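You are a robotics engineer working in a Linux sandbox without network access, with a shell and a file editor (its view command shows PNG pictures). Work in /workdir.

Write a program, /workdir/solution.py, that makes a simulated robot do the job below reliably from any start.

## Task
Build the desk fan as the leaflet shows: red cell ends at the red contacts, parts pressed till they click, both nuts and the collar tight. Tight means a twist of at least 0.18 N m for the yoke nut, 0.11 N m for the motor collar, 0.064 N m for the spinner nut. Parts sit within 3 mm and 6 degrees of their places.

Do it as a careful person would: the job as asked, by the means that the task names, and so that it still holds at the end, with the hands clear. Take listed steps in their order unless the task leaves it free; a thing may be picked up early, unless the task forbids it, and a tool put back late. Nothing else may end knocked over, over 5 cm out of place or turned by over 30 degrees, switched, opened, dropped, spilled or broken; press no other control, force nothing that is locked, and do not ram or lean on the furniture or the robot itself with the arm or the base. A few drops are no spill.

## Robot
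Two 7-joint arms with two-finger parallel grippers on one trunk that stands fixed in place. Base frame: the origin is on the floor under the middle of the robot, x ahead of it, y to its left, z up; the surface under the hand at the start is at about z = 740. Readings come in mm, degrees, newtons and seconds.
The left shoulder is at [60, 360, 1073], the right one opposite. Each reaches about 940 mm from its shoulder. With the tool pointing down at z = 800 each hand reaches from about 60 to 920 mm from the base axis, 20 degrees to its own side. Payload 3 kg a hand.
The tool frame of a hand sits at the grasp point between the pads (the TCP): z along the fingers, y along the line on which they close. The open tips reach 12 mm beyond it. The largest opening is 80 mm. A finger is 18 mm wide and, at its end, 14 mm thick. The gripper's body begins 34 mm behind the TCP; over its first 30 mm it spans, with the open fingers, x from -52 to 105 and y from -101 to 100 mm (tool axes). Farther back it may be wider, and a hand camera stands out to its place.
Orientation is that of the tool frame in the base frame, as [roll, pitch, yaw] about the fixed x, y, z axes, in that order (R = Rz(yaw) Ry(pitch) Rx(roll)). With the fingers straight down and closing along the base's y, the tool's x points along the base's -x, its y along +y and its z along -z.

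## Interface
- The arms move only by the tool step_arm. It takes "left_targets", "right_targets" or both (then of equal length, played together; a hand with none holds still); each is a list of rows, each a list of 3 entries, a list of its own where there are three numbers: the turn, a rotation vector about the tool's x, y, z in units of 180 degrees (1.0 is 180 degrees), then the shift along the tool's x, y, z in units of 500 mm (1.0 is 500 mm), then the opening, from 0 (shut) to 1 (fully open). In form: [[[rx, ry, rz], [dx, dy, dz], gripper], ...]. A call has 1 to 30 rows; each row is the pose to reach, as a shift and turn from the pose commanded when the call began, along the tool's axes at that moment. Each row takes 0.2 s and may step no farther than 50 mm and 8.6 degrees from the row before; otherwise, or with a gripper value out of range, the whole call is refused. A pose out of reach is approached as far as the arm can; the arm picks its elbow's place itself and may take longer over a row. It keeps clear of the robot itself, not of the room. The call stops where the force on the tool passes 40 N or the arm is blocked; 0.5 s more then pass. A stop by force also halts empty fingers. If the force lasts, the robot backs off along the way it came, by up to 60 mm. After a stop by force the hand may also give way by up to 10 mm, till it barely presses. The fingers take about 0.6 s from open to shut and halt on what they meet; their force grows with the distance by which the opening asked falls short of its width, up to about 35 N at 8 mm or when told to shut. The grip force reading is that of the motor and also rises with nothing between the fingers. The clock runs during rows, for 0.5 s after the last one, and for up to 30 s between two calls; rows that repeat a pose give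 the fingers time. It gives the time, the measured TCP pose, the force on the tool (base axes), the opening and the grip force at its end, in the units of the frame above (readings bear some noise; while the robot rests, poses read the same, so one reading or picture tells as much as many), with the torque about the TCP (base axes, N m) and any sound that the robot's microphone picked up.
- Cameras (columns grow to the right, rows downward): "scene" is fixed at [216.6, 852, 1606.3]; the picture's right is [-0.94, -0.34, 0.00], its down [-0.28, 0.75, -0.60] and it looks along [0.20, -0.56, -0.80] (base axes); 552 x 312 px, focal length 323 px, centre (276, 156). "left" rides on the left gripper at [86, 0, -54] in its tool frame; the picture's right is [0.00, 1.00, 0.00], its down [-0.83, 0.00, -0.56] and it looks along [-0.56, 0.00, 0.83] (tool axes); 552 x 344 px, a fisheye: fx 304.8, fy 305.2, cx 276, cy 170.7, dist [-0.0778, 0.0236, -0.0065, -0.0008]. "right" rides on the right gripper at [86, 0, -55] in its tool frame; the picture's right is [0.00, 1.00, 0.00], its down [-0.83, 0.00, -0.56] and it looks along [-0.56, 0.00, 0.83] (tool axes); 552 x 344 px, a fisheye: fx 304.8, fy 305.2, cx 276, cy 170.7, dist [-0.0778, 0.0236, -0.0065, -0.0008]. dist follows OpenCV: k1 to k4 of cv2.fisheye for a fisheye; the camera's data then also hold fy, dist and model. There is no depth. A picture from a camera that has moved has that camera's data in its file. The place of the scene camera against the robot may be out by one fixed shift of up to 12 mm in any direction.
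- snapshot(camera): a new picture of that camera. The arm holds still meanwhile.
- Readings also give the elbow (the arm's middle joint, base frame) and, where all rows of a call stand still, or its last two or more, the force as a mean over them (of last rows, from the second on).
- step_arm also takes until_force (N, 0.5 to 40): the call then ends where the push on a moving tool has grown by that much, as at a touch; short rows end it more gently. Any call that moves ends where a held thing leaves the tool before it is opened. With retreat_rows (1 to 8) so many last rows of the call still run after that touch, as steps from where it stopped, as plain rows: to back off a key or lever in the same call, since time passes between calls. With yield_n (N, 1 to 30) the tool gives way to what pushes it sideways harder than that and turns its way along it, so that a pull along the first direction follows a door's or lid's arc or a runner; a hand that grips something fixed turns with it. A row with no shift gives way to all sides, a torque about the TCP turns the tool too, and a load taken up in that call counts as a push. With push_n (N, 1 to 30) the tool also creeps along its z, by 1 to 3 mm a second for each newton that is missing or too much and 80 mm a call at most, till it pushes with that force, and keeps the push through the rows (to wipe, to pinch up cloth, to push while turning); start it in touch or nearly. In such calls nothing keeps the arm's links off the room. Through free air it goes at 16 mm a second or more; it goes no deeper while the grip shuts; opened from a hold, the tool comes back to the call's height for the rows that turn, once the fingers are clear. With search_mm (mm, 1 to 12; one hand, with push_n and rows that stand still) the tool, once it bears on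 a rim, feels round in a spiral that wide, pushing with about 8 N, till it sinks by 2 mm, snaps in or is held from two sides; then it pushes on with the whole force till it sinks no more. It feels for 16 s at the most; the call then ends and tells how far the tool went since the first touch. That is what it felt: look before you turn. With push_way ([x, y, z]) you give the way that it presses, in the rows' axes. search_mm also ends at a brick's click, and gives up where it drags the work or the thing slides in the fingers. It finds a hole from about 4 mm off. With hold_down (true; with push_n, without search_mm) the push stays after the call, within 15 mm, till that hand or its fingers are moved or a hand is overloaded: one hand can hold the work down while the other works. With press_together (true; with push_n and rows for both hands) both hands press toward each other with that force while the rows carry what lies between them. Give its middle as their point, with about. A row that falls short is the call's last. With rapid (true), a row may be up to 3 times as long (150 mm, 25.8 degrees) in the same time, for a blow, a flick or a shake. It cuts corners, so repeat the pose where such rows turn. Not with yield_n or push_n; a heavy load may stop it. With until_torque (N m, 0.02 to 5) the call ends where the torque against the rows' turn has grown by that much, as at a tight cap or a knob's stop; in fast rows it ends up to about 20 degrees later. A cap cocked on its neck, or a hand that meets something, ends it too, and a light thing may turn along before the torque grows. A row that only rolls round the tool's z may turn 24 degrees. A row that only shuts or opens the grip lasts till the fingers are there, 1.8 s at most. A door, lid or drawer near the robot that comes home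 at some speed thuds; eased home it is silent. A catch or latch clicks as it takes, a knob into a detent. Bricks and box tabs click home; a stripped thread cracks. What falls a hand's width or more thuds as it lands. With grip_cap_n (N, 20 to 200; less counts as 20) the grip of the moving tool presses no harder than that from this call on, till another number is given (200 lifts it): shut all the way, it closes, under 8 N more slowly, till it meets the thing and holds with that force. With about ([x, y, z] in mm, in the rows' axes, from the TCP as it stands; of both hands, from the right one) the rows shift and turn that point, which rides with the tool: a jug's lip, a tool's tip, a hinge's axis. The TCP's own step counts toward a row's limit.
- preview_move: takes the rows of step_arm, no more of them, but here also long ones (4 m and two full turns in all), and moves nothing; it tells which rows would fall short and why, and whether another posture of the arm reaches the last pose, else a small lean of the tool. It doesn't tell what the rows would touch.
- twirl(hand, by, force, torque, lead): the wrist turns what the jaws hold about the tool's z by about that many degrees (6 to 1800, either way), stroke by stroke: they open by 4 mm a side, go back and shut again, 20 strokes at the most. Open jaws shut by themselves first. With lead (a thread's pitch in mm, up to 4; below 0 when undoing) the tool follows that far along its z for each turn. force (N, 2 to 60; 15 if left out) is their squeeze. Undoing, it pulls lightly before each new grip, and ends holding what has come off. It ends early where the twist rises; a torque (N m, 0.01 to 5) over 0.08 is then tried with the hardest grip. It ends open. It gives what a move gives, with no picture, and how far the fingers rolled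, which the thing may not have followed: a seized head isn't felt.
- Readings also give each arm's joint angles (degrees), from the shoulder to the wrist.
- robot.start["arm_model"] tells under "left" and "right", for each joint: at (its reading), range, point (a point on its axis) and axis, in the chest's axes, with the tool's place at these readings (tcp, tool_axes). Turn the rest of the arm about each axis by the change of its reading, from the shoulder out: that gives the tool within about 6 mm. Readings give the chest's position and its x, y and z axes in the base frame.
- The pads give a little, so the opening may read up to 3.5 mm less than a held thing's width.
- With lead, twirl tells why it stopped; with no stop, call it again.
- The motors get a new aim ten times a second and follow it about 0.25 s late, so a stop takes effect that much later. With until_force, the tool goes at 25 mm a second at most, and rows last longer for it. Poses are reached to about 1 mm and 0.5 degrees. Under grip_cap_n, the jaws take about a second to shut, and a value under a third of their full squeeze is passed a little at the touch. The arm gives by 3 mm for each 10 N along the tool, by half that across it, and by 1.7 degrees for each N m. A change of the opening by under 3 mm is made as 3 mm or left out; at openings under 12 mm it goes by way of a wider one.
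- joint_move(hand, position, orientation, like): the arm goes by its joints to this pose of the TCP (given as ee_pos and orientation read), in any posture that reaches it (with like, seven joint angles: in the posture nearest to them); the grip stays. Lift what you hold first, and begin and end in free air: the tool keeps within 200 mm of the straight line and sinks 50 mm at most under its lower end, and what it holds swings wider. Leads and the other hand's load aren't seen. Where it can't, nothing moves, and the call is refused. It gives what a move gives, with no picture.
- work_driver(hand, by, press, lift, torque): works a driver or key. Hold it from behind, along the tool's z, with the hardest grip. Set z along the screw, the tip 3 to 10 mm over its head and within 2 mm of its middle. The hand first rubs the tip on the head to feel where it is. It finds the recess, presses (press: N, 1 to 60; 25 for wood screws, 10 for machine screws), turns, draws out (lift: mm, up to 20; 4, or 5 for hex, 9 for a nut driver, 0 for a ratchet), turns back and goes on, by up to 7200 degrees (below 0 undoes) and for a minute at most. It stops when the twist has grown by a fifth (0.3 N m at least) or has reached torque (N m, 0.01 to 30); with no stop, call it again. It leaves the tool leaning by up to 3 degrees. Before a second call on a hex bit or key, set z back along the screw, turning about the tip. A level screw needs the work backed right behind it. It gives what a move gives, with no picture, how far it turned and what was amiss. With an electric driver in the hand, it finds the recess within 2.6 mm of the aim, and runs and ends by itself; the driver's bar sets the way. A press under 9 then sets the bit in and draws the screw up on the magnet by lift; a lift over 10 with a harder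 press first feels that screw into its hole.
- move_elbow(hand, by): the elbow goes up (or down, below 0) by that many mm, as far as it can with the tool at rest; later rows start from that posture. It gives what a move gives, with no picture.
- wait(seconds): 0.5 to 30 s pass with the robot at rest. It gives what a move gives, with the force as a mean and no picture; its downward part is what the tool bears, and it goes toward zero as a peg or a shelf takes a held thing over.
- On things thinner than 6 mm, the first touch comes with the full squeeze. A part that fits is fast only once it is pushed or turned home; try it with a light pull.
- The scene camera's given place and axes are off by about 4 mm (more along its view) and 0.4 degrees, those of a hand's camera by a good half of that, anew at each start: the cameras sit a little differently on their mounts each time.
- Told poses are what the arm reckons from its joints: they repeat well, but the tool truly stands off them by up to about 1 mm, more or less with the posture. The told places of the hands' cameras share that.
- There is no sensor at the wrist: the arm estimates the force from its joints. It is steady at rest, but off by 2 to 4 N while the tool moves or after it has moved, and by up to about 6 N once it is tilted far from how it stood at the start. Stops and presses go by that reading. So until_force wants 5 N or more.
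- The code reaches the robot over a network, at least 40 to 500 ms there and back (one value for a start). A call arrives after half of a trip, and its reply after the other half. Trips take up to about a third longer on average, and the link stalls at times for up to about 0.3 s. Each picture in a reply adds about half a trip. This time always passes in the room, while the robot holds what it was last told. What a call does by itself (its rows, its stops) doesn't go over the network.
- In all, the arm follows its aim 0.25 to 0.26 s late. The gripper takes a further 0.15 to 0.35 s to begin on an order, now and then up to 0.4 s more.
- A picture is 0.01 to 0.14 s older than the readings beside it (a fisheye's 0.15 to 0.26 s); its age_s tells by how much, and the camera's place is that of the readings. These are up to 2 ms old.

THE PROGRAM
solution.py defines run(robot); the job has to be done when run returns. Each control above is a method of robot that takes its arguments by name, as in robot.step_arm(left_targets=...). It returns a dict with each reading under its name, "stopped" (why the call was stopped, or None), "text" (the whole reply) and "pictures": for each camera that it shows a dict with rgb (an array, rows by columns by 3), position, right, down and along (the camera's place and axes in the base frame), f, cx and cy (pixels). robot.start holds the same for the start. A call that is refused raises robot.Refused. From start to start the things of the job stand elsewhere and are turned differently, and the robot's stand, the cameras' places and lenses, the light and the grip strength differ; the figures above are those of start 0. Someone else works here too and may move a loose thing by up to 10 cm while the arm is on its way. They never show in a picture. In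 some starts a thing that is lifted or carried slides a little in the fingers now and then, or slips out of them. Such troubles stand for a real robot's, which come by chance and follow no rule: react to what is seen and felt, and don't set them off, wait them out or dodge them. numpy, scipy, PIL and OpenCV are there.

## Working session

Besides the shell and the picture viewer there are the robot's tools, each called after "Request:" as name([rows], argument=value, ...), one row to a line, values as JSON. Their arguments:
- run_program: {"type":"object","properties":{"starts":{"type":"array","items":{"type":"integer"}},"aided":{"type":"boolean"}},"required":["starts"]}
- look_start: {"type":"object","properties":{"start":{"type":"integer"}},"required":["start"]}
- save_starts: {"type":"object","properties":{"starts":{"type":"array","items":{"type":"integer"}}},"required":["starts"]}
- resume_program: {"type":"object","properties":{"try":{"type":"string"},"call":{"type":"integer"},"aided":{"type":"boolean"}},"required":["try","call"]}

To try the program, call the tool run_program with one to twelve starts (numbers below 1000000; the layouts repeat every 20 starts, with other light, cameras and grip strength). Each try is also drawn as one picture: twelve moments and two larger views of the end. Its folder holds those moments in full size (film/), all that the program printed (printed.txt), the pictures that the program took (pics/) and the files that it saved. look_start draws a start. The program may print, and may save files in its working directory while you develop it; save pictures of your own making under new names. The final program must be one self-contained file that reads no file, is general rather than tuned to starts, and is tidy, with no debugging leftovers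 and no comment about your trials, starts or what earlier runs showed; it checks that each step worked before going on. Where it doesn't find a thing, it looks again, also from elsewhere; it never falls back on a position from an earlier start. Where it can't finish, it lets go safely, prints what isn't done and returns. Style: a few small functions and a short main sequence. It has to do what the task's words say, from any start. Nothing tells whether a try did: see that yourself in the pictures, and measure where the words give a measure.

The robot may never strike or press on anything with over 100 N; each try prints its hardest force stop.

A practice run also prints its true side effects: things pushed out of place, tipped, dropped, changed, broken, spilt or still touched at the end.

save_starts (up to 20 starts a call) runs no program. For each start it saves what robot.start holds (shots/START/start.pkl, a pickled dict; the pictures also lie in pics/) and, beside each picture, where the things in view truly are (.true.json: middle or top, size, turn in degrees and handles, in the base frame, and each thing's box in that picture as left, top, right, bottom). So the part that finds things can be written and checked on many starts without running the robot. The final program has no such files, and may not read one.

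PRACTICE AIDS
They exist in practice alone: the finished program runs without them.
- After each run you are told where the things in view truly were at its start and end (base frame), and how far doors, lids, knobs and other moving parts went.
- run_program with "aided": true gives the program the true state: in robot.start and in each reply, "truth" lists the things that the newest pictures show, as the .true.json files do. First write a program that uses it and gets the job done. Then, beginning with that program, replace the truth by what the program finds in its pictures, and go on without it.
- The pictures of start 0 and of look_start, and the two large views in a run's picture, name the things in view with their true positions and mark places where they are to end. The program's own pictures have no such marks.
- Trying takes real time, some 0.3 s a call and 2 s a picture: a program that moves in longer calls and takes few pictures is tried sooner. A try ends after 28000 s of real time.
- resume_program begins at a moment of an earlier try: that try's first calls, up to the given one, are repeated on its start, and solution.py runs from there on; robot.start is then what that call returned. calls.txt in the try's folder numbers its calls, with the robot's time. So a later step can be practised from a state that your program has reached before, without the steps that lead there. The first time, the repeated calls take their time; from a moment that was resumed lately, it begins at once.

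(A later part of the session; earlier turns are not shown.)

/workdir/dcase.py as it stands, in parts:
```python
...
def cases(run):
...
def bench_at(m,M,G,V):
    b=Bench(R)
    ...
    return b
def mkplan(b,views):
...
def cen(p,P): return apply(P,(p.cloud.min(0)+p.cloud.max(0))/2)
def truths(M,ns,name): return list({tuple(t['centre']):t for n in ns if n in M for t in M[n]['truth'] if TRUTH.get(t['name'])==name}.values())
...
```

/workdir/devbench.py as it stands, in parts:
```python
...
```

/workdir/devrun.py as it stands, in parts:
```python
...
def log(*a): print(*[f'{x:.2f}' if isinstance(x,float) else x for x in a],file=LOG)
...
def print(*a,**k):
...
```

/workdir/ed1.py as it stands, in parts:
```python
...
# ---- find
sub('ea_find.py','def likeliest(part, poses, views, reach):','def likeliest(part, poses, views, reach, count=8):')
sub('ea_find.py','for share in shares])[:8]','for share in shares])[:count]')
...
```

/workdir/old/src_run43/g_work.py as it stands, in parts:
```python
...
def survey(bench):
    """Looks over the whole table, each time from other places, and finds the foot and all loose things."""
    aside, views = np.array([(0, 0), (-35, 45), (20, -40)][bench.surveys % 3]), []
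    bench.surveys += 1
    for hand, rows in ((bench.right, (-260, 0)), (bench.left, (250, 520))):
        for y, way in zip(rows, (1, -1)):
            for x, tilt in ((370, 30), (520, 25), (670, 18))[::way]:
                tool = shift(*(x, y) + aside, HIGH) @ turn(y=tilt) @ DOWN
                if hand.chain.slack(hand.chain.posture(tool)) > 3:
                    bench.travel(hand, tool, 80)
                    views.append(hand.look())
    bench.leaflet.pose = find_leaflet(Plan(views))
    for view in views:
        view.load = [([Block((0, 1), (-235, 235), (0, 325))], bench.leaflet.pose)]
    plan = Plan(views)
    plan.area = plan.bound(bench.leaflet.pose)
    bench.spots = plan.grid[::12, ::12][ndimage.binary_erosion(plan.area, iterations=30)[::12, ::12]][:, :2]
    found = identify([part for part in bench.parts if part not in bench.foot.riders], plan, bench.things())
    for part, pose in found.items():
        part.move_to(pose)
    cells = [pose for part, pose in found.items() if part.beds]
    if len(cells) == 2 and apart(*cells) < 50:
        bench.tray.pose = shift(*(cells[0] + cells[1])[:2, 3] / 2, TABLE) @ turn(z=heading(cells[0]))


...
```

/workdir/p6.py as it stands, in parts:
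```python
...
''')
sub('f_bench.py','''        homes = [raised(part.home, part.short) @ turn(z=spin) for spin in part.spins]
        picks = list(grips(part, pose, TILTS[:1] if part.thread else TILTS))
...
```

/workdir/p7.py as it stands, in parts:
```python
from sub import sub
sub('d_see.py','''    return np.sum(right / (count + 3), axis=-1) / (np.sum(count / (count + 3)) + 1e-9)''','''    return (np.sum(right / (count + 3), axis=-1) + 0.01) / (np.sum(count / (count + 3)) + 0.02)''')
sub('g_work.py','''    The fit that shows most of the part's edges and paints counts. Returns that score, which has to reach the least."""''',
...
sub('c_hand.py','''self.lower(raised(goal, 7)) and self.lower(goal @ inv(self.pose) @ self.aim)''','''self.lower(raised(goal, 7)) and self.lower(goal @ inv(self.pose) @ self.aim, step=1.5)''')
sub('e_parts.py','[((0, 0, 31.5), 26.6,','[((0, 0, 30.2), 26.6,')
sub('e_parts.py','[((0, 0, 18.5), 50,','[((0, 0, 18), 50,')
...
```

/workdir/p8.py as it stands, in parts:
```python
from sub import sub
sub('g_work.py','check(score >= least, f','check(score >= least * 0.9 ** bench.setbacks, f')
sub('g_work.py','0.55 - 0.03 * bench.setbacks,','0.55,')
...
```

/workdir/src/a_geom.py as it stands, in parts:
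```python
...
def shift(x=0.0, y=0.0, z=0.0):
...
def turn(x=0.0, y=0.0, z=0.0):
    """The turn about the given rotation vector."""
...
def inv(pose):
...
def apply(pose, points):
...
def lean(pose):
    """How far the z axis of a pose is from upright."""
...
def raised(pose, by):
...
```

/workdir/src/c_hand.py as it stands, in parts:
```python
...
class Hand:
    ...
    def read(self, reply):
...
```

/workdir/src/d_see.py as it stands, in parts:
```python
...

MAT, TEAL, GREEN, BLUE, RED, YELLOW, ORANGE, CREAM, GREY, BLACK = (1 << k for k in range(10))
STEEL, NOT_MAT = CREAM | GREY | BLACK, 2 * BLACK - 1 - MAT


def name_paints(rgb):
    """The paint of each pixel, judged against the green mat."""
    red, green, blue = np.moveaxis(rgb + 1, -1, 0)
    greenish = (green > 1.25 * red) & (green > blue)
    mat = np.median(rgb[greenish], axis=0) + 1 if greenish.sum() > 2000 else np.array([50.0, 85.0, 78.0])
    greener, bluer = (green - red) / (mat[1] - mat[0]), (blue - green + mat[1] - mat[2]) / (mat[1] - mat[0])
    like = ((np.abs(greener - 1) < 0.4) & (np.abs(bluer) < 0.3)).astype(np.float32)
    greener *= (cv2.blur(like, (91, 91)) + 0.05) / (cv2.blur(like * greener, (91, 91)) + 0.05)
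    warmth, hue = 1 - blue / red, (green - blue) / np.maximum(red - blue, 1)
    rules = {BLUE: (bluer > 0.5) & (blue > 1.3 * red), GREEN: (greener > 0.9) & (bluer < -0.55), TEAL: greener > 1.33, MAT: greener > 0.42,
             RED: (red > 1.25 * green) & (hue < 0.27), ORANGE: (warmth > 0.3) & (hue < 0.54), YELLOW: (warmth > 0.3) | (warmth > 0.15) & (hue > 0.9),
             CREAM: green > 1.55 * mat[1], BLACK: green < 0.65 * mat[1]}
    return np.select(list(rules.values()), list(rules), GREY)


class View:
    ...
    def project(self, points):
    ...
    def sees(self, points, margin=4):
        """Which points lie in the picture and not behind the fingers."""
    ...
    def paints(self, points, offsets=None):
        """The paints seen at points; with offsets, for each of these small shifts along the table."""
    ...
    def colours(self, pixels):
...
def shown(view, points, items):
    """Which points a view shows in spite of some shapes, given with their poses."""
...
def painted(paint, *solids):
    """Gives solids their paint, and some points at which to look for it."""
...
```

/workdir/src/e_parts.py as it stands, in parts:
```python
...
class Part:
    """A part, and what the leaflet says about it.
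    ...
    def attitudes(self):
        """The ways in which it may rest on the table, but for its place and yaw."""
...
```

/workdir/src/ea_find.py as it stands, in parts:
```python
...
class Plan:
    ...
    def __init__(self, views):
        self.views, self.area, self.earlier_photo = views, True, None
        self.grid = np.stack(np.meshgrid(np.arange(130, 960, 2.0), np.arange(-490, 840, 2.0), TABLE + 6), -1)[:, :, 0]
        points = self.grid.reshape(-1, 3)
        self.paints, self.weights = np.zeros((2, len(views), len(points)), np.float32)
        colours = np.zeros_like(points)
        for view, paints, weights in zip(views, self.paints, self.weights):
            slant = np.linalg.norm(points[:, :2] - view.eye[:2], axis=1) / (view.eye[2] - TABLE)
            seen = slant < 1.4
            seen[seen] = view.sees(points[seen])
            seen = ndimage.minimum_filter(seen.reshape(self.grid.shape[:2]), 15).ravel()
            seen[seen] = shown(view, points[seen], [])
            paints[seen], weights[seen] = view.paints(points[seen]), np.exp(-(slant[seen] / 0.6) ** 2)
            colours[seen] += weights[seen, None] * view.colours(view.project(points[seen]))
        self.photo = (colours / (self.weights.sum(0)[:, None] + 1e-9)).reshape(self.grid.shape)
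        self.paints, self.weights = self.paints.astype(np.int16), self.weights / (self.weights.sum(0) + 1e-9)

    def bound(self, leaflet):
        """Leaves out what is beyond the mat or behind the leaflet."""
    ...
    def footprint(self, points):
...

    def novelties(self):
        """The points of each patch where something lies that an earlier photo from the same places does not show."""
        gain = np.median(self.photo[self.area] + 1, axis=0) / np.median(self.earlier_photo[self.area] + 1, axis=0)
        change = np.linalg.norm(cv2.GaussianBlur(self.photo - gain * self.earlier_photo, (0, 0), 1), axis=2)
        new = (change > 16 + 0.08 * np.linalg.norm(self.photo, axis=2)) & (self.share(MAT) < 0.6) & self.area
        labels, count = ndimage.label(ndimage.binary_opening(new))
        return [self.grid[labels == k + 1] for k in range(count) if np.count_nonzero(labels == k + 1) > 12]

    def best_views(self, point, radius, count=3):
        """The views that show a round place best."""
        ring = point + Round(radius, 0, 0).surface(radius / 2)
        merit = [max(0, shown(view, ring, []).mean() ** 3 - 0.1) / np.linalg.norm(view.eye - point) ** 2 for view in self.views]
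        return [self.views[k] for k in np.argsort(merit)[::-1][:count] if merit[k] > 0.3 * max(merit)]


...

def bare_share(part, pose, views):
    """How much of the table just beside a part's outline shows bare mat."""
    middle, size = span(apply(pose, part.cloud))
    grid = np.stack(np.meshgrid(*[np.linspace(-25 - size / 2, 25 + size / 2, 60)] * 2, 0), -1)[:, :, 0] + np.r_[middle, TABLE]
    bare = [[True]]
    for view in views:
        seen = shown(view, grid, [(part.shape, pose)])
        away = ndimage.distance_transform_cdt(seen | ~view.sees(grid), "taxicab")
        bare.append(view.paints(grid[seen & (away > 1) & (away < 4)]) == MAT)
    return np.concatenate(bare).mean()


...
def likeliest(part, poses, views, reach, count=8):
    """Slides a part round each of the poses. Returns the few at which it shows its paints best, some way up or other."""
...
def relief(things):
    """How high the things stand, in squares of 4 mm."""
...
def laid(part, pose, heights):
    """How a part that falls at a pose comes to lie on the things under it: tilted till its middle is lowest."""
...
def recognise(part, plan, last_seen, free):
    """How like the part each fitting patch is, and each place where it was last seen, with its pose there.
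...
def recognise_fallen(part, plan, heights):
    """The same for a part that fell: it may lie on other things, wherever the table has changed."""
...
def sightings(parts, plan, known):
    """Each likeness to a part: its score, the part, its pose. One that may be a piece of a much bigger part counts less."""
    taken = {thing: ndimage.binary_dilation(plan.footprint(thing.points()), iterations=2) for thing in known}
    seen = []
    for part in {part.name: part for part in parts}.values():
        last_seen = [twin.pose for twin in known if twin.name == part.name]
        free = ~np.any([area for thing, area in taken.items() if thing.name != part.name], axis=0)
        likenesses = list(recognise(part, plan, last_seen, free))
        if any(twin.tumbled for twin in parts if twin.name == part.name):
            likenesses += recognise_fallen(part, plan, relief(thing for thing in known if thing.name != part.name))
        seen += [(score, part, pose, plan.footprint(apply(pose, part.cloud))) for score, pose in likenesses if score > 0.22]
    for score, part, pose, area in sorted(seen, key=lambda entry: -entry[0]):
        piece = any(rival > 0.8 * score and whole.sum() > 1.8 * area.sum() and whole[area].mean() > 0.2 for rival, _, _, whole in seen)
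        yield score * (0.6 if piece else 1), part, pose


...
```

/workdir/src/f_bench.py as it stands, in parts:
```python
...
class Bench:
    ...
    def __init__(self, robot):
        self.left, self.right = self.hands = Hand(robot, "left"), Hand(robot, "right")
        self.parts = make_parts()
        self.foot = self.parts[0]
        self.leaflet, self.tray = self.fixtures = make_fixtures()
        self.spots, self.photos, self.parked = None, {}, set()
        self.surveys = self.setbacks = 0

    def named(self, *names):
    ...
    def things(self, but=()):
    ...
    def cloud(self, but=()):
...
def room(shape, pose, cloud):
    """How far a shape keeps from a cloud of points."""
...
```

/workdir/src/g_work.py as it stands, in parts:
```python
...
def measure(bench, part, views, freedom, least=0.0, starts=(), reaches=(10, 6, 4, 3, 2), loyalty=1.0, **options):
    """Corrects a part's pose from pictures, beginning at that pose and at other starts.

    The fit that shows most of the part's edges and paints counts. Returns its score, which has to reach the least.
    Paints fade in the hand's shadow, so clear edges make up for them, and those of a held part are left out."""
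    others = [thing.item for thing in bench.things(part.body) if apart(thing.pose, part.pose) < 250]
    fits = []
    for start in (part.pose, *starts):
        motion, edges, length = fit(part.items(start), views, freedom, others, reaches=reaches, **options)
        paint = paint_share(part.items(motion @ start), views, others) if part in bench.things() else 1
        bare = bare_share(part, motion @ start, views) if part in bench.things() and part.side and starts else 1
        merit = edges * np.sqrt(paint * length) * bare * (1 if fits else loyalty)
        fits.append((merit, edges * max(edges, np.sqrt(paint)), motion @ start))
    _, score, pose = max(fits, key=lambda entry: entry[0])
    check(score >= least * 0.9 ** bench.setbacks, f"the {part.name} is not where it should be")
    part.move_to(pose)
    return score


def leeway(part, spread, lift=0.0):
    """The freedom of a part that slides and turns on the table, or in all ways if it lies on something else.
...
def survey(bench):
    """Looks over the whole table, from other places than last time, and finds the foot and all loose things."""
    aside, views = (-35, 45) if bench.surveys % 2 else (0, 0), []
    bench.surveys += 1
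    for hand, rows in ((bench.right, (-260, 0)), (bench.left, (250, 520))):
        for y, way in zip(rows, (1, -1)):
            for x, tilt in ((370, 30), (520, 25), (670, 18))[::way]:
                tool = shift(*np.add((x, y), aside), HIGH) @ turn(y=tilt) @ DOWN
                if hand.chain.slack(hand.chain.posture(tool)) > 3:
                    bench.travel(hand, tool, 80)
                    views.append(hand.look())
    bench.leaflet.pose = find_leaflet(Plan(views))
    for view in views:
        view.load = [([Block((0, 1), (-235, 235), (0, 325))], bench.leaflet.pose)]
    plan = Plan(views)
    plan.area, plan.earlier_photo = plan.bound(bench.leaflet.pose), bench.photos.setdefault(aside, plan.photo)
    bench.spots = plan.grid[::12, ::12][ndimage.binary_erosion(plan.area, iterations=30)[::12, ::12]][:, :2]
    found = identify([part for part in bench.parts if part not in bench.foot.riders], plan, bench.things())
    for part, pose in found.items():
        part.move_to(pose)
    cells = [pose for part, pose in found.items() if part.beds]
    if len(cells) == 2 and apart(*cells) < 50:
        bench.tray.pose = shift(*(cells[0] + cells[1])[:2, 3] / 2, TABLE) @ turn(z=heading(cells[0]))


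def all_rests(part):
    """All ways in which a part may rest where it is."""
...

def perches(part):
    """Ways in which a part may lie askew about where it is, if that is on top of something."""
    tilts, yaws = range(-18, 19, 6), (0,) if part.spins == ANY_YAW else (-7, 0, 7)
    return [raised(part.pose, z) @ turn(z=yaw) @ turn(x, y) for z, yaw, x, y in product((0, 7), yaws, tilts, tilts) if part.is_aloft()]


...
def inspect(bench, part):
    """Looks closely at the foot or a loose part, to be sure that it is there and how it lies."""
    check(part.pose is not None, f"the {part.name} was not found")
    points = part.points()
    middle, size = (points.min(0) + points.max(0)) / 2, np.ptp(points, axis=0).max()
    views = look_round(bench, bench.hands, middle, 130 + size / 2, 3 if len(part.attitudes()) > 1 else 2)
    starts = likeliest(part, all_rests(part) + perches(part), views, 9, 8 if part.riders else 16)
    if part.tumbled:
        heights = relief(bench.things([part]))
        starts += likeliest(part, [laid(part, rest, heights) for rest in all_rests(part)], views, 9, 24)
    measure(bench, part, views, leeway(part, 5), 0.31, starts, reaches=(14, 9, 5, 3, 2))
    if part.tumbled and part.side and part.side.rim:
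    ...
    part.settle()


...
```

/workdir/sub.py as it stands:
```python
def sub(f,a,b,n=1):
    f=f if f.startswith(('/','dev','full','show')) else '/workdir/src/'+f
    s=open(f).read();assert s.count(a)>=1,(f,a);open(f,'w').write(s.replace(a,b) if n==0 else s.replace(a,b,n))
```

View /workdir/v/a.png

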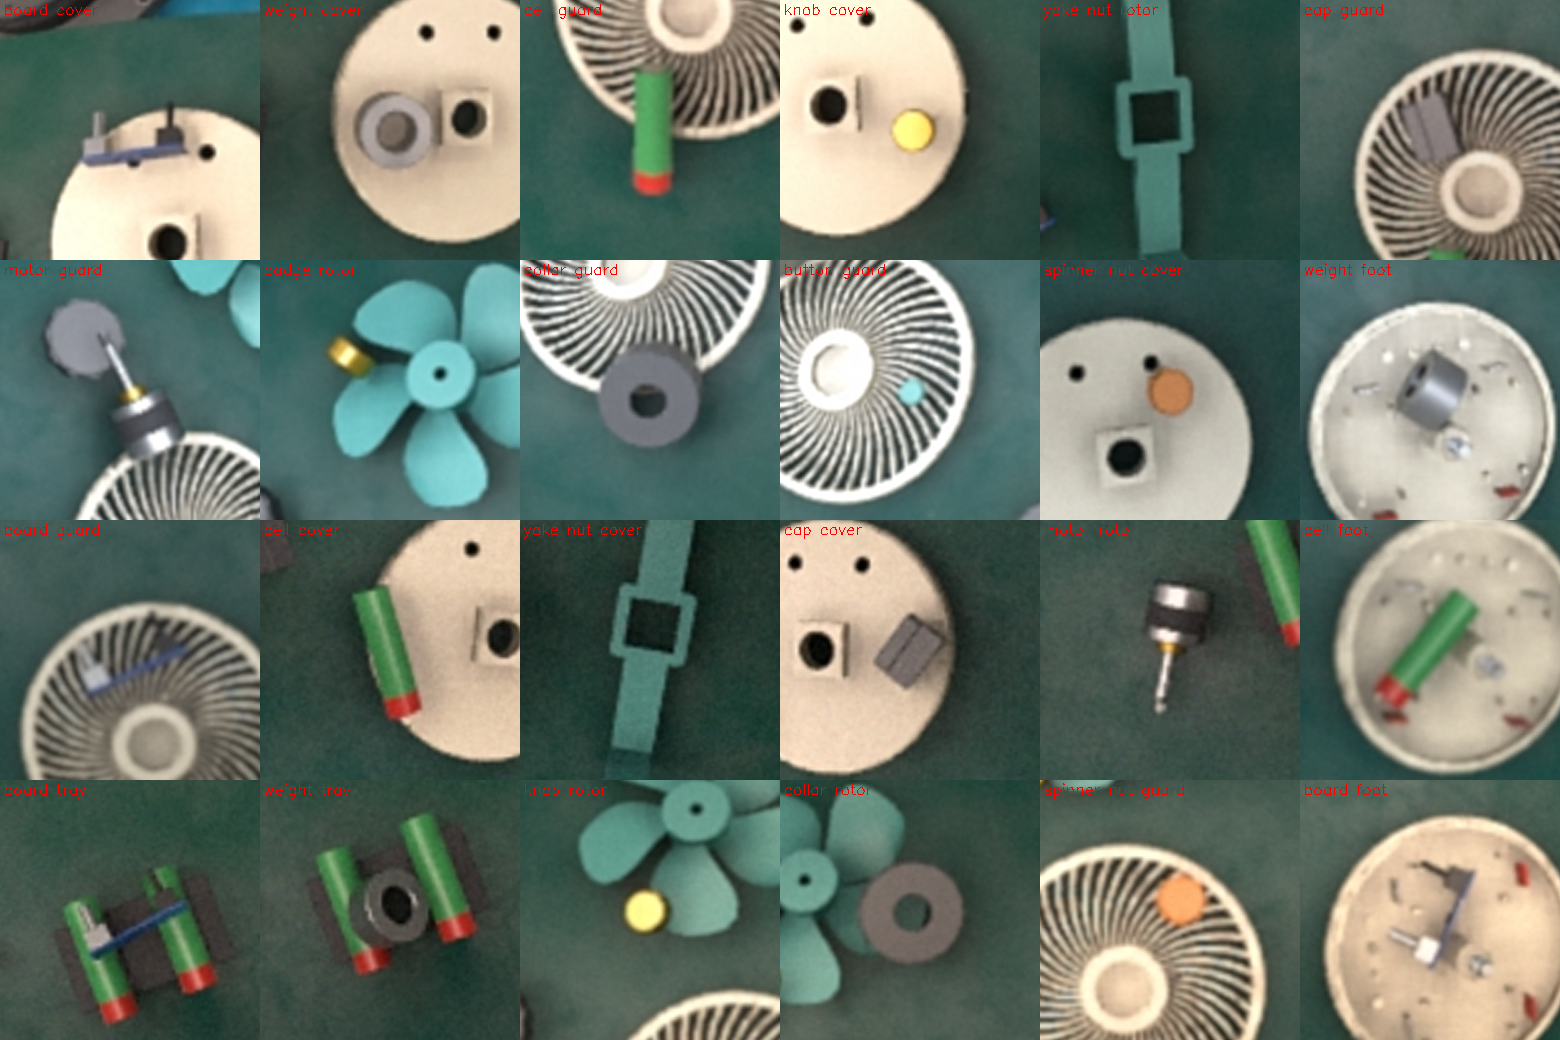

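```bash
cd /workdir && export OMP_NUM_THREADS=1 && cat > dev2.py <<'E'
# dev2.py RUN.. : offline score of the search for fallen parts; caches the plans
from dcase import *
def pname(b,name): return max((q.name for q in b.parts if name.startswith(q.name)),key=len)
def load_cases(run):
    f=f'data/drop_{run}.pkl'
    for ci,(name,d,M,F,G,gi,V,n0,n1) in enumerate(cases(run)):
        g=G[gi[0]];b=bench_at(M[g[0]],M,G,V);p=b.named(pname(b,name))[0]
        for q in b.named(p.name): q.tumbled=True
        ins=[int(m[1]) for l in open(d+'/log.txt') if (m:=re.match(r'\s+fit inspect (\d+) %s '%p.name,l)) and g[-1]<int(m[1])<n1]
        ts=truths(M,g+[n for n in M if g[-1]<n<g[-1]+12],p.name);t=min(ts,key=lambda t:np.linalg.norm(t['centre']-p.pose[:3,3]),default=None)
        yield name,b,p,t,g,G[gi[0]%2],V,M,sorted(set(ins))
if __name__=='__main__':
  for run in sys.argv[1:]:
    photos={}
    for name,b,p,t,g,g0,V,M,ins in load_cases(run):
        if os.environ.get('C') and not re.search(os.environ['C'],name): continue
        if g0[0] not in photos: photos[g0[0]]=mkplan(b,[V(n) for n in g0]).photo
        plan=mkplan(b,[V(n) for n in g]);plan.earlier_photo=photos[g0[0]];t0=time.time()
        S=list(sightings(b.named(p.name),plan,b.things()));c=np.array(t['centre']) if t else p.pose[:3,3]
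        others=[q for q in b.things([p]) if q.name in(p.name,'weight','yoke nut','cap','collar','motor','knob','badge','spinner nut','button')]
        S=sorted(((s,P) for s,_,P in S if all(np.hypot(*(cen(p,P)-cen(q,q.pose))[:2])>20 for q in others)),key=lambda e:-e[0])
        near=[(s,P) for s,P in S if np.hypot(*(cen(p,P)-c)[:2])<15];far=[(s,P) for s,P in S if np.hypot(*(cen(p,P)-c)[:2])>=15]
        f=lambda L:f'{L[0][0]:.2f} e{np.linalg.norm(cen(p,L[0][1])-c):.0f} l{lean(L[0][1]):.0f}' if L else '-'
        nov=[(round(np.linalg.norm(a-c[:2])),round(s)) for a,s in map(span,plan.novelties())]
        out=f"{name:18s} tilt {t and t['tilt']} near {f(near)} | far {f(far)} | nov {sorted(nov)[:3]} {len(nov)} {time.time()-t0:.0f}s"
        for n in ins:
            ns=[k for k in sorted(M) if k>=n][:3 if len(p.attitudes())>1 else 2];views=[V(k) for k in ns]
            if all(v.sees(c[None],30)[0] and np.linalg.norm(v.eye-c)<220 for v in views) and t and all(np.linalg.norm(np.array(u['centre'])-c)<3 for u in truths(M,ns,p.name) if np.linalg.norm(np.array(u['centre'])-c)<60):
                p.pose=near[0][1] if near else p.pose;dev.look_round=lambda *a:views;sc=[];m0=dev.measure;t0=time.time()
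                dev.measure=lambda *a,**k:sc.append(m0(*a[:4],0,*a[5:],**k)) or sc[-1]
                inspect(b,p);dev.measure=m0
                out+=f' || ins {sc[0]:.2f} {sc[-1]:.2f} e{np.linalg.norm(cen(p,p.pose)-c):.1f} l{lean(p.pose):.0f} {time.time()-t0:.0f}s';break
        print(out,flush=True)
E
cat > d2.sh <<'E'
cd /workdir;export OMP_NUM_THREADS=1
(python3 dev2.py 046_start120 046_start121 > a.txt 2>&1 & python3 dev2.py 046_start122 046_start123 > b.txt 2>&1; wait); cat a.txt b.txt | cut -c1-190
E
time bash d2.sh
```

```text
board cover        tilt 101 near 0.57 e3 l106 | far - | nov [(13, 68), (256, 10), (271, 8)] 23 7s || ins 0.54 0.53 e1.1 l98 5s
weight cover       tilt 0 near 0.67 e19 l0 | far 0.31 e94 l90 | nov [(16, 82), (56, 124), (57, 118)] 5 2s || ins 0.26 0.28 e6.8 l90 2s
cell guard         tilt 102 near 0.54 e6 l90 | far - | nov [(4, 80), (392, 52), (397, 41)] 8 2s
knob cover         tilt 0 near 0.85 e21 l180 | far - | nov [(12, 51), (39, 20), (47, 65)] 23 3s || ins 0.64 0.76 e1.4 l1 2s
yoke nut rotor     tilt 13 near 0.60 e4 l0 | far 0.37 e195 l180 | nov [(1, 39), (20, 37), (206, 54)] 13 4s || ins 0.43 0.34 e4.4 l0 2s
cap guard          tilt 92 near 0.72 e11 l90 | far 0.41 e344 l0 | nov [(5, 57), (89, 18), (96, 91)] 16 5s || ins 0.34 0.33 e5.6 l1 2s
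motor guard        tilt 95 near 0.53 e7 l90 | far 0.61 e51 l117 | nov [(3, 32), (22, 14), (24, 18)] 7 3s || ins 0.30 0.31 e2.8 l79 3s
badge rotor        tilt None near - | far 0.38 e29 l90 | nov [(21, 42), (96, 16), (115, 69)] 4 1s
collar guard       tilt 21 near 0.65 e3 l11 | far 0.59 e125 l54 | nov [(6, 67), (17, 32), (135, 39)] 13 3s || ins 0.70 0.70 e0.7 l20 2s
button guard       tilt 5 near 0.36 e13 l0 | far 0.23 e540 l90 | nov [(111, 16), (113, 52), (114, 59)] 6 1s || ins 0.31 0.27 e3.3 l90 2s
spinner nut cover  tilt 0 near 0.73 e19 l180 | far - | nov [(3, 46), (367, 145), (433, 12)] 9 1s || ins 0.65 0.62 e0.7 l4 2s
weight foot        tilt 90 near 0.51 e40 l110 | far 0.56 e25 l15 | nov [(7, 63), (156, 50), (207, 8)] 16 3s || ins 0.31 0.34 e18.4 l40 2s
board guard        tilt 107 near 0.39 e13 l101 | far 0.42 e51 l106 | nov [(5, 58), (25, 13), (44, 128)] 47 15s || ins 0.28 0.30 e3.9 l0 3s
cell cover         tilt 12 near 0.62 e3 l90 | far - | nov [(11, 68), (64, 83), (75, 9)] 42 4s
yoke nut cover     tilt 0 near 0.78 e18 l180 | far 0.64 e94 l59 | nov [(41, 132), (61, 28), (173, 53)] 10 3s || ins 0.56 0.65 e0.5 l1 2s
cap cover          tilt 90 near 0.59 e15 l90 | far 0.64 e443 l0 | nov [(8, 63), (60, 27), (77, 10)] 51 11s
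motor rotor        tilt 90 near 0.60 e0 l90 | far 0.56 e250 l117 | nov [(2, 64), (25, 9), (61, 9)] 53 8s || ins 0.44 0.52 e0.6 l90 3s
cell foot          tilt 70 near 0.53 e5 l90 | far - | nov [(2, 84), (166, 135), (167, 59)] 17 3s
board tray         tilt 101 near - | far 0.43 e555 l114 | nov [(21, 13), (22, 8), (24, 30)] 31 9s || ins 0.23 0.23 e6.9 l103 4s
weight tray        tilt 40 near 0.37 e17 l95 | far 0.56 e275 l90 | nov [(13, 24), (36, 14), (113, 10)] 29 5s || ins 0.77 0.75 e1.7 l39 2s
knob rotor         tilt 14 near 0.68 e4 l0 | far 0.23 e465 l90 | nov [(2, 26), (32, 14), (78, 25)] 35 6s || ins 0.75 0.68 e3.3 l0 2s
collar rotor       tilt 18 near 0.68 e8 l0 | far 0.31 e18 l0 | nov [(4, 55), (85, 29), (551, 29)] 5 3s || ins 0.29 0.28 e7.8 l0 3s
spinner nut guard  tilt None near 0.81 e8 l0 | far 0.24 e23 l90 | nov [(7, 27), (101, 26), (108, 55)] 37 4s
board foot         tilt 101 near 0.47 e2 l97 | far 0.30 e525 l101 | nov [(5, 62), (128, 29), (173, 55)] 11 8s || ins 0.25 0.25 e45.2 l78 5s
real	2m54.467s
user	5m4.108s
sys	0m1.234s
```

```bash
cd /workdir && export OMP_NUM_THREADS=1 && python3 - <<'E'
from sub import sub
import re
sub('ea_find.py',"self.views, self.area, self.earlier_photo = views, True, None","self.views, self.area, self.changed = views, True, None")
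sub('ea_find.py',"        colours = np.zeros_like(points)\n","")
sub('ea_find.py',"""            colours[seen] += weights[seen, None] * view.colours(view.project(points[seen]))
        self.photo = (colours / (self.weights.sum(0)[:, None] + 1e-9)).reshape(self.grid.shape)
""","")
s=open('src/ea_find.py').read();a=s.index('    def novelties');b=s.index('    def best_views')
s=s[:a]+'''    def compare(self, earlier):
        """Notes where something lies that earlier views from the same places do not show."""
        points, share = self.grid.reshape(-1, 3), np.zeros(self.weights.shape[1])
        for view, old, weights in zip(self.views, earlier, self.weights):
            old.pose = old.told @ inv(view.told) @ view.pose
            seen = np.flatnonzero(weights)
            now, before = (picture.colours(picture.project(points[seen])) + 15 for picture in (view, old))
            ratios = np.log(now / before)
            share[seen] += weights[seen] * (np.abs(ratios - np.median(ratios, axis=0)).max(1) > 0.2)
        self.changed = (cv2.blur(share.reshape(self.area.shape), (3, 3)) > 0.45) & (self.share(MAT) < 0.6) & self.area

    def novelties(self):
        """The points of each patch that has changed."""
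        labels, count = ndimage.label(ndimage.binary_closing(self.changed, iterations=2))
        return [self.grid[labels == k + 1] for k in range(count) if np.count_nonzero(labels == k + 1) > 12]

'''+s[b:]
open('src/ea_find.py','w').write(s)
sub('g_work.py',"    plan.area, plan.earlier_photo = plan.bound(bench.leaflet.pose), bench.photos.setdefault(aside, plan.photo)\n","    plan.area = plan.bound(bench.leaflet.pose)\n    plan.compare(bench.first_views.setdefault(aside, views))\n")
sub('f_bench.py',"self.spots, self.photos, self.parked","self.spots, self.first_views, self.parked")
s=open('dev2.py').read()
s=s.replace("        if g0[0] not in photos: photos[g0[0]]=mkplan(b,[V(n) for n in g0]).photo\n","").replace("plan.earlier_photo=photos[g0[0]]","plan.compare([V(n) for n in g0])")
open('dev2.py','w').write(s)
E
cat > ch2.py <<'E'
from dev2 import *
ims=[]
for run in sys.argv[1:]:
    for name,b,p,t,g,g0,V,M,ins in load_cases(run):
        plan=mkplan(b,[V(n) for n in g]);plan.compare([V(n) for n in g0]);c=np.array(t['centre']) if t else p.pose[:3,3]
        im=np.dstack([plan.changed*255]*3).astype(np.uint8);im[...,1]|=np.uint8(70*(plan.share(MAT)<.5)&np.uint8(255*plan.area))
        cv2.circle(im,tuple(np.int32((c[:2]-plan.grid[0,0,:2])/2)),24,(0,0,255),1);im=np.ascontiguousarray(im[50:600,30:370].transpose(1,0,2));cv2.putText(im,name+f' {len(plan.novelties())}',(3,14),0,.6,(0,255,255),1);ims.append(im)
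cv2.imwrite(f'v/{sys.argv[1]}.png',np.vstack([np.hstack(ims[k:k+3]) for k in range(0,len(ims),3)]))
E
(python3 ch2.py 046_start120 046_start121 & python3 ch2.py 046_start122 046_start123; wait)
```

```text
(no output)
```

View /workdir/v/046_start122.png

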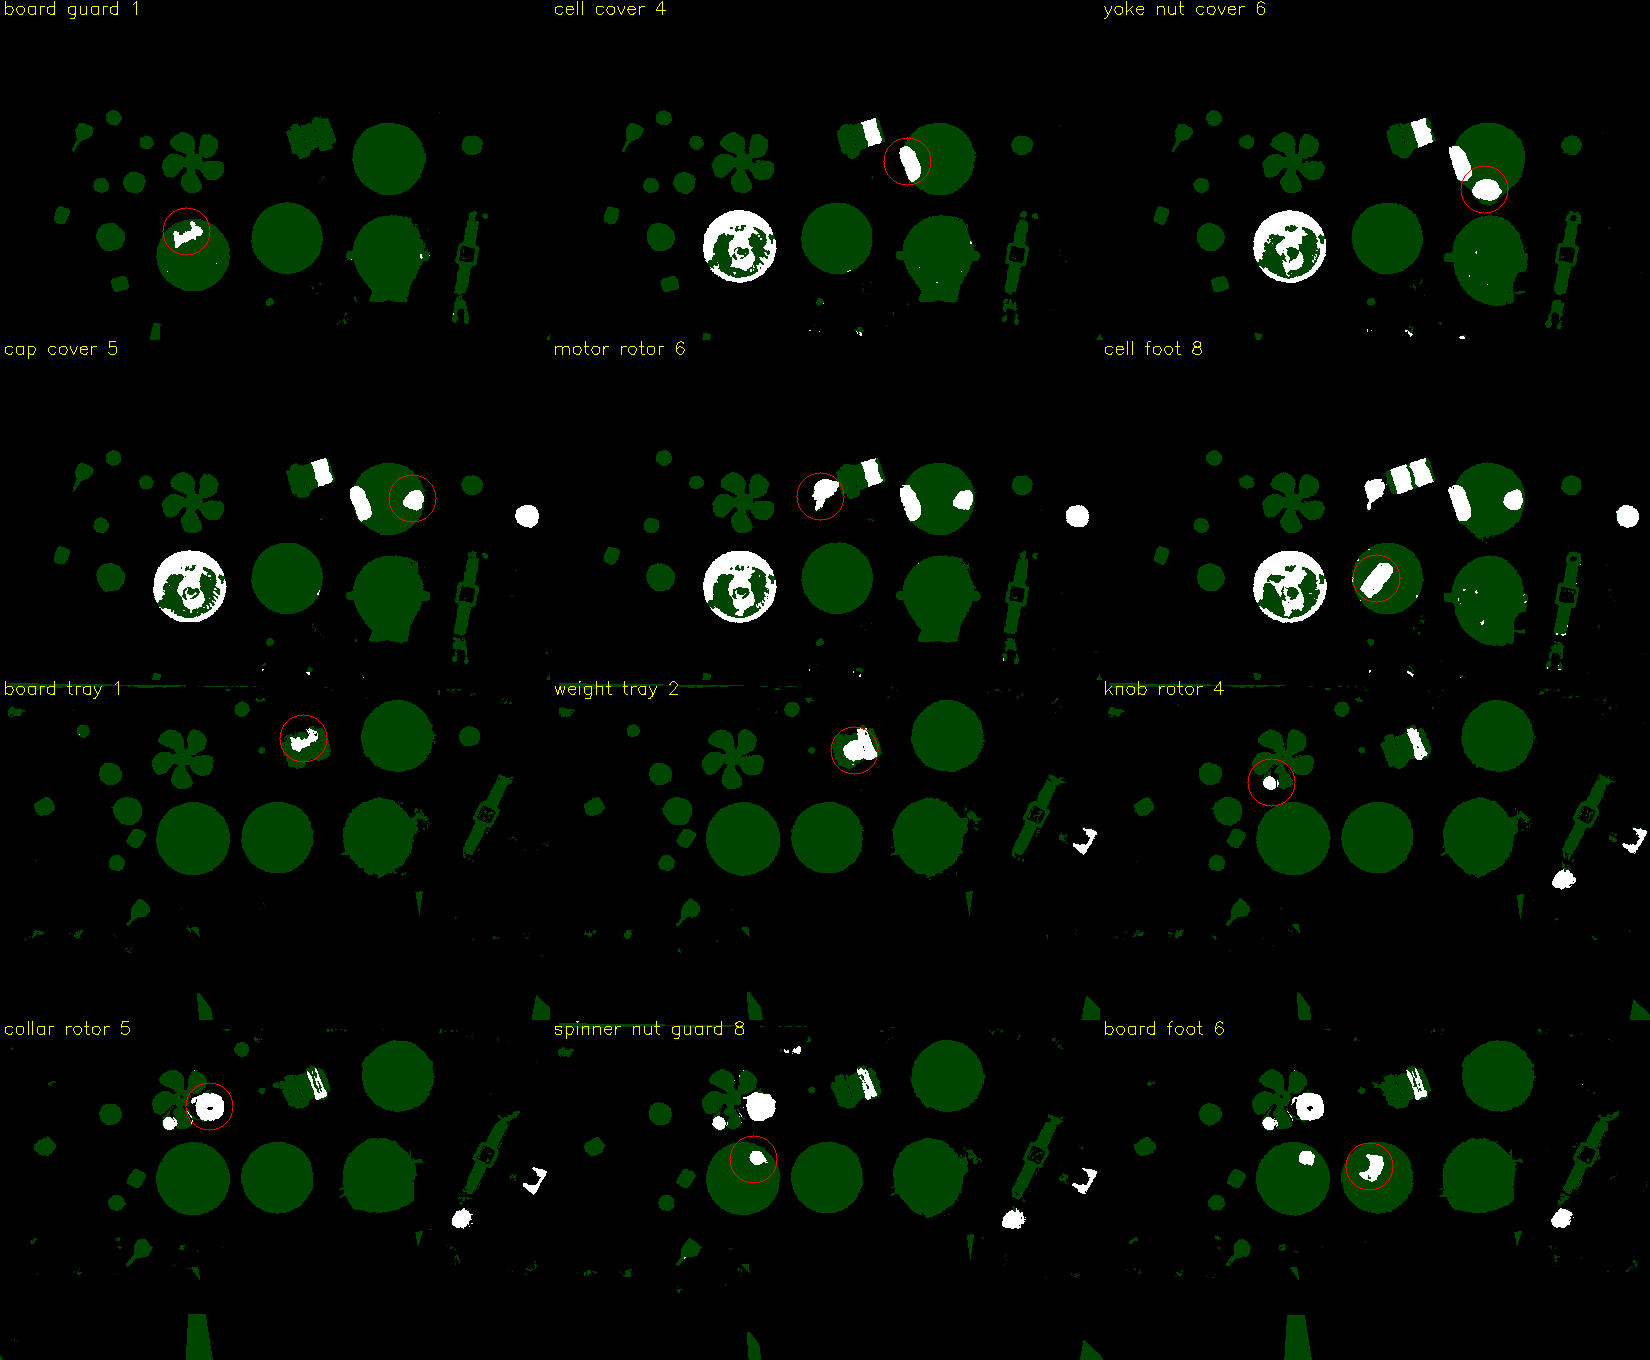

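```bash
cd /workdir && export OMP_NUM_THREADS=1 && python3 - <<'E'
from sub import sub
sub('d_see.py',"""MAT, TEAL, GREEN, BLUE, RED, YELLOW, ORANGE, CREAM, GREY, BLACK = (1 << k for k in range(10))
STEEL, NOT_MAT = CREAM | GREY | BLACK, 2 * BLACK - 1 - MAT
""","""MAT, TEAL, GREEN, BLUE, RED, YELLOW, ORANGE, WHITE, PALE, GREY, BLACK = (1 << k for k in range(11))
CREAM, DULL, NOT_MAT = WHITE | PALE, PALE | GREY | BLACK, 2 * BLACK - 1 - MAT
STEEL = WHITE | DULL
""")
sub('d_see.py',"             CREAM: green > 1.55 * mat[1], BLACK","             WHITE: green > 2.1 * mat[1], PALE: green > 1.55 * mat[1], BLACK")
for n in ('weight','yoke nut','cap','collar'):
    sub('e_parts.py',f'Part("{n}", painted(STEEL,',f'Part("{n}", painted(DULL,')
sub('ea_find.py','''def bare_share(part, pose, views):
    """How much of the table just beside a part's outline shows bare mat."""''','''def bare_share(part, pose, views, others):
    """How much of the table just beside a part's outline shows bare mat, where nothing else is known to be."""''')
sub('ea_find.py',"""        bare.append(view.paints(grid[seen & (away > 1) & (away < 4)]) == MAT)
""","""        beside = grid[seen & (away > 1) & (away < 4)]
        bare.append(view.paints(beside[shown(view, beside, others)]) == MAT)
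""")
sub('ea_find.py',"    bare = [[True]]\n","    bare = [[True] * 20]\n")
sub('g_work.py',"bare_share(part, motion @ start, views)","bare_share(part, motion @ start, views, others)")
s=open('src/ea_find.py').read();a=s.index("        likenesses = list(");b=s.index("    for score, part, pose, area in sorted")
s=s[:a]+'''        fell = any(twin.tumbled for twin in parts if twin.name == part.name)
        likenesses = list(recognise(part, plan, last_seen, free))
        if fell:
            likenesses += recognise_fallen(part, plan, relief(thing for thing in known if thing.name != part.name))
        for score, pose in likenesses:
            area = plan.footprint(apply(pose, part.cloud))
            if score > 0.22 and area.any():
                seen.append((score * (0.7 + 0.6 * plan.changed[area].mean() if fell else 1), part, pose, area))
'''+s[b:]
open('src/ea_find.py','w').write(s)
sub('g_work.py',"""    if part.tumbled:
        heights = relief(bench.things([part]))
        starts += likeliest(part, [laid(part, rest, heights) for rest in all_rests(part)], views, 9, 24)
    measure(bench, part, views, leeway(part, 5), 0.31,""","""    crowded = part.tumbled and room(part.shape, part.pose, bench.cloud([part])) < 10
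    for lift in (4, 10, 16, 22) if crowded else ():
        starts += likeliest(part, [raised(rest, lift) @ tilt for rest in all_rests(part) for tilt in leans(rest)], views, 9)
    measure(bench, part, views, (5,) * 6 if crowded else leeway(part, 5), 0.31,""")
sub('g_work.py',"""def perches(part):""","""def leans(pose):
    return [inv(pose) @ shift(*pose[:3, 3]) @ turn(x, y) @ shift(*-pose[:3, 3]) @ pose for x, y in ((0, 0), (18, 0), (-18, 0), (0, 18), (0, -18))]


def perches(part):""")
E
sed -i 's/CREAM if/CREAM if/' src/d_see.py; grep -n "CREAM\|STEEL" src/ea_find.py src/f_bench.py src/g_work.py | cut -c1-170; time bash d2.sh
```

```text
src/ea_find.py:39:        paint, level = (paint | STEEL, 0.65) if paint & STEEL else (paint, 0.3)
board cover        tilt 101 near 0.63 e3 l106 | far - | nov [(10, 65)] 1 4s || ins 0.56 0.55 e1.1 l96 14s
weight cover       tilt 0 near 0.52 e19 l0 | far 0.22 e105 l90 | nov [(17, 75), (55, 126), (56, 118)] 4 2s || ins 0.51 0.49 e18.7 l0 4s
cell guard         tilt 102 near 0.69 e2 l100 | far - | nov [(4, 81), (394, 57), (401, 46)] 7 2s
knob cover         tilt 0 near 1.02 e21 l180 | far - | nov [(42, 132), (44, 29), (53, 132)] 9 2s || ins 0.73 0.75 e1.6 l3 4s
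yoke nut rotor     tilt 13 near 0.77 e4 l0 | far 0.43 e211 l180 | nov [(7, 59), (211, 57), (301, 8)] 10 4s || ins 0.58 0.63 e0.9 l15 4s
cap guard          tilt 92 near 0.77 e11 l90 | far 0.44 e23 l0 | nov [(2, 51), (77, 11), (96, 86)] 11 4s || ins 0.65 0.62 e1.1 l89 5s
motor guard        tilt 95 near 0.57 e7 l90 | far 0.42 e33 l45 | nov [(12, 66)] 1 3s || ins 0.60 0.60 e1.8 l95 7s
badge rotor        tilt None near - | far 0.47 e29 l90 | nov [(23, 38), (108, 79)] 2 1s
collar guard       tilt 21 near 0.65 e10 l0 | far 0.42 e143 l95 | nov [(1, 65), (158, 69), (262, 36)] 3 2s || ins 0.71 0.70 e0.7 l20 5s
button guard       tilt 5 near 0.43 e13 l0 | far 0.16 e540 l90 | nov [(3, 19), (111, 57), (122, 64)] 4 1s || ins 0.47 0.48 e1.3 l5 4s
spinner nut cover  tilt 0 near 0.93 e19 l180 | far - | nov [(2, 31), (367, 145), (460, 38)] 5 1s || ins 0.65 0.69 e0.9 l3 4s
weight foot        tilt 90 near 0.94 e2 l90 | far 0.34 e273 l90 | nov [(4, 53), (153, 55), (223, 62)] 10 3s || ins 0.63 0.64 e2.4 l89 4s
board guard        tilt 107 near 0.40 e13 l101 | far 0.21 e426 l101 | nov [(11, 65)] 1 5s || ins 0.60 0.63 e1.4 l107 12s
cell cover         tilt 12 near 0.77 e3 l90 | far - | nov [(4, 72), (93, 58), (357, 10)] 4 1s
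yoke nut cover     tilt 0 near 0.96 e19 l180 | far 0.25 e190 l90 | nov [(5, 58), (74, 75), (169, 60)] 6 3s || ins 0.65 0.66 e0.4 l1 5s
cap cover          tilt 90 near 0.76 e3 l180 | far 0.45 e206 l11 | nov [(2, 44), (110, 71), (190, 58)] 5 3s
motor rotor        tilt 90 near 0.73 e0 l90 | far 0.32 e344 l90 | nov [(13, 71), (113, 58), (175, 74)] 6 4s || ins 0.43 0.52 e0.6 l90 1s
cell foot          tilt 70 near 0.68 e5 l90 | far - | nov [(4, 79), (168, 65), (174, 148)] 8 2s
board tray         tilt 101 near 0.32 e7 l5 | far - | nov [(4, 59)] 1 5s || ins 0.65 0.65 e2.6 l101 13s
weight tray        tilt 40 near 0.47 e6 l90 | far 0.25 e267 l90 | nov [(15, 74), (496, 54)] 2 2s || ins 0.39 0.37 e6.7 l21 3s
knob rotor         tilt 14 near 0.88 e4 l0 | far - | nov [(1, 31), (296, 66), (617, 48)] 4 2s || ins 0.77 0.76 e2.3 l16 4s
collar rotor       tilt 18 near 0.87 e8 l0 | far 0.35 e18 l0 | nov [(4, 68), (85, 29), (219, 62)] 5 3s || ins 0.69 0.70 e1.5 l17 5s
spinner nut guard  tilt None near 0.94 e8 l0 | far 0.17 e23 l90 | nov [(10, 38), (100, 30), (110, 69)] 8 1s
board foot         tilt 101 near 0.56 e2 l101 | far 0.26 e182 l122 | nov [(5, 57), (126, 33), (172, 68)] 6 7s || ins 0.64 0.64 e2.8 l101 13s
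real	2m32.754s
user	4m50.244s
sys	0m1.045s
```

```bash
cd /workdir && ls && wc -l src/* && cat mk.sh final.py d2.sh
```

```text
__pycache__
a.txt
b.txt
ba.py
bias.py
cal1.py
cal2.py
ch.py
ch2.py
cl.py
cp.py
cp2.py
cp3.py
d2.sh
data
dbg.py
dcase.py
det0.py
det1.py
det2.py
dev.py
dev2.py
devbench.py
devdata.py
devrun.py
dims.py
dims2.py
dims3.py
drop.py
dt.sh
ed1.py
ed2.py
env.sh
es.py
ff.py
final.py
fs.py
full.py
hs.sh
ins.py
lay.py
lg.sh
lib0.py
m1.py
m2.py
m3.py
me_left3.pkl
mk.sh
mklay.py
mo.py
mo2.py
mock.py
mockall.sh
old
p1.py
p2.py
p3.py
p4.py
p5.py
p6.py
p7.py
p8.py
parts3.pkl
pics
rat.py
rep.py
rep2.py
rp.py
rt1.py
runs
s1.txt
s2.txt
sc.py
seat.py
shots
show.py
slips.py
solution.py
src
start0
sub.py
sur.py
surv.py
sw.py
t.py
t1.py
t10.py
t11.py
t121.py
t2.py
t3.py
t4.py
t5.py
t6.py
t6lib.py
t7.py
t8.py
t9.py
tools.py
tplan.py
tr.py
tri.py
tt.py
tu.py
und.py
v
yk.py
yw.py
  117 src/a_geom.py
   96 src/b_kin.py
  117 src/c_hand.py
  284 src/d_see.py
  173 src/e_parts.py
  207 src/ea_find.py
  225 src/f_bench.py
  417 src/g_work.py
   34 src/h_job.py
   18 src/z_main.py
 1688 total
#!/bin/bash
# mk.sh main.py [state.pkl]
export LC_ALL=C; cd /workdir; cat src/[a-y]*_*.py devbench.py devrun.py $1 > solution.py
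if [ -n "$2" ]; then echo "STATE='$(base64 -w0 $2)'" >> solution.py; else echo "STATE=None" >> solution.py; fi
python3 -m py_compile solution.py
import glob,re
s=''.join(open(f).read()+'\n\n' for f in sorted(glob.glob('src/[a-z]*_*.py')))
s=''.join(l for l in s.splitlines(True) if not re.match(r'\s+log\(',l))
s=re.sub(r'\n{4,}','\n\n\n',s).strip('\n')+'\n'
assert 'log(' not in s and 'truth' not in s
open('solution.py','w').write(s)
import ast
t=ast.parse(s)
names=re.findall(r'[A-Za-z_]\w*',s)
from collections import Counter
c=Counter(names)
print('once:',[n.name for n in ast.walk(t) if isinstance(n,(ast.FunctionDef,ast.ClassDef)) and c[n.name]<2], [n.id for n in ast.walk(t) if isinstance(n,ast.Name) and isinstance(n.ctx,ast.Store) and c[n.id]<2],[n.attr for n in ast.walk(t) if isinstance(n,ast.Attribute) and isinstance(n.ctx,ast.Store) and c[n.attr]<2])
print(len(s.splitlines()),'lines; longest',max(map(len,s.splitlines())))
cd /workdir;export OMP_NUM_THREADS=1
(python3 dev2.py 046_start120 046_start121 > a.txt 2>&1 & python3 dev2.py 046_start122 046_start123 > b.txt 2>&1; wait); cat a.txt b.txt | cut -c1-190
```

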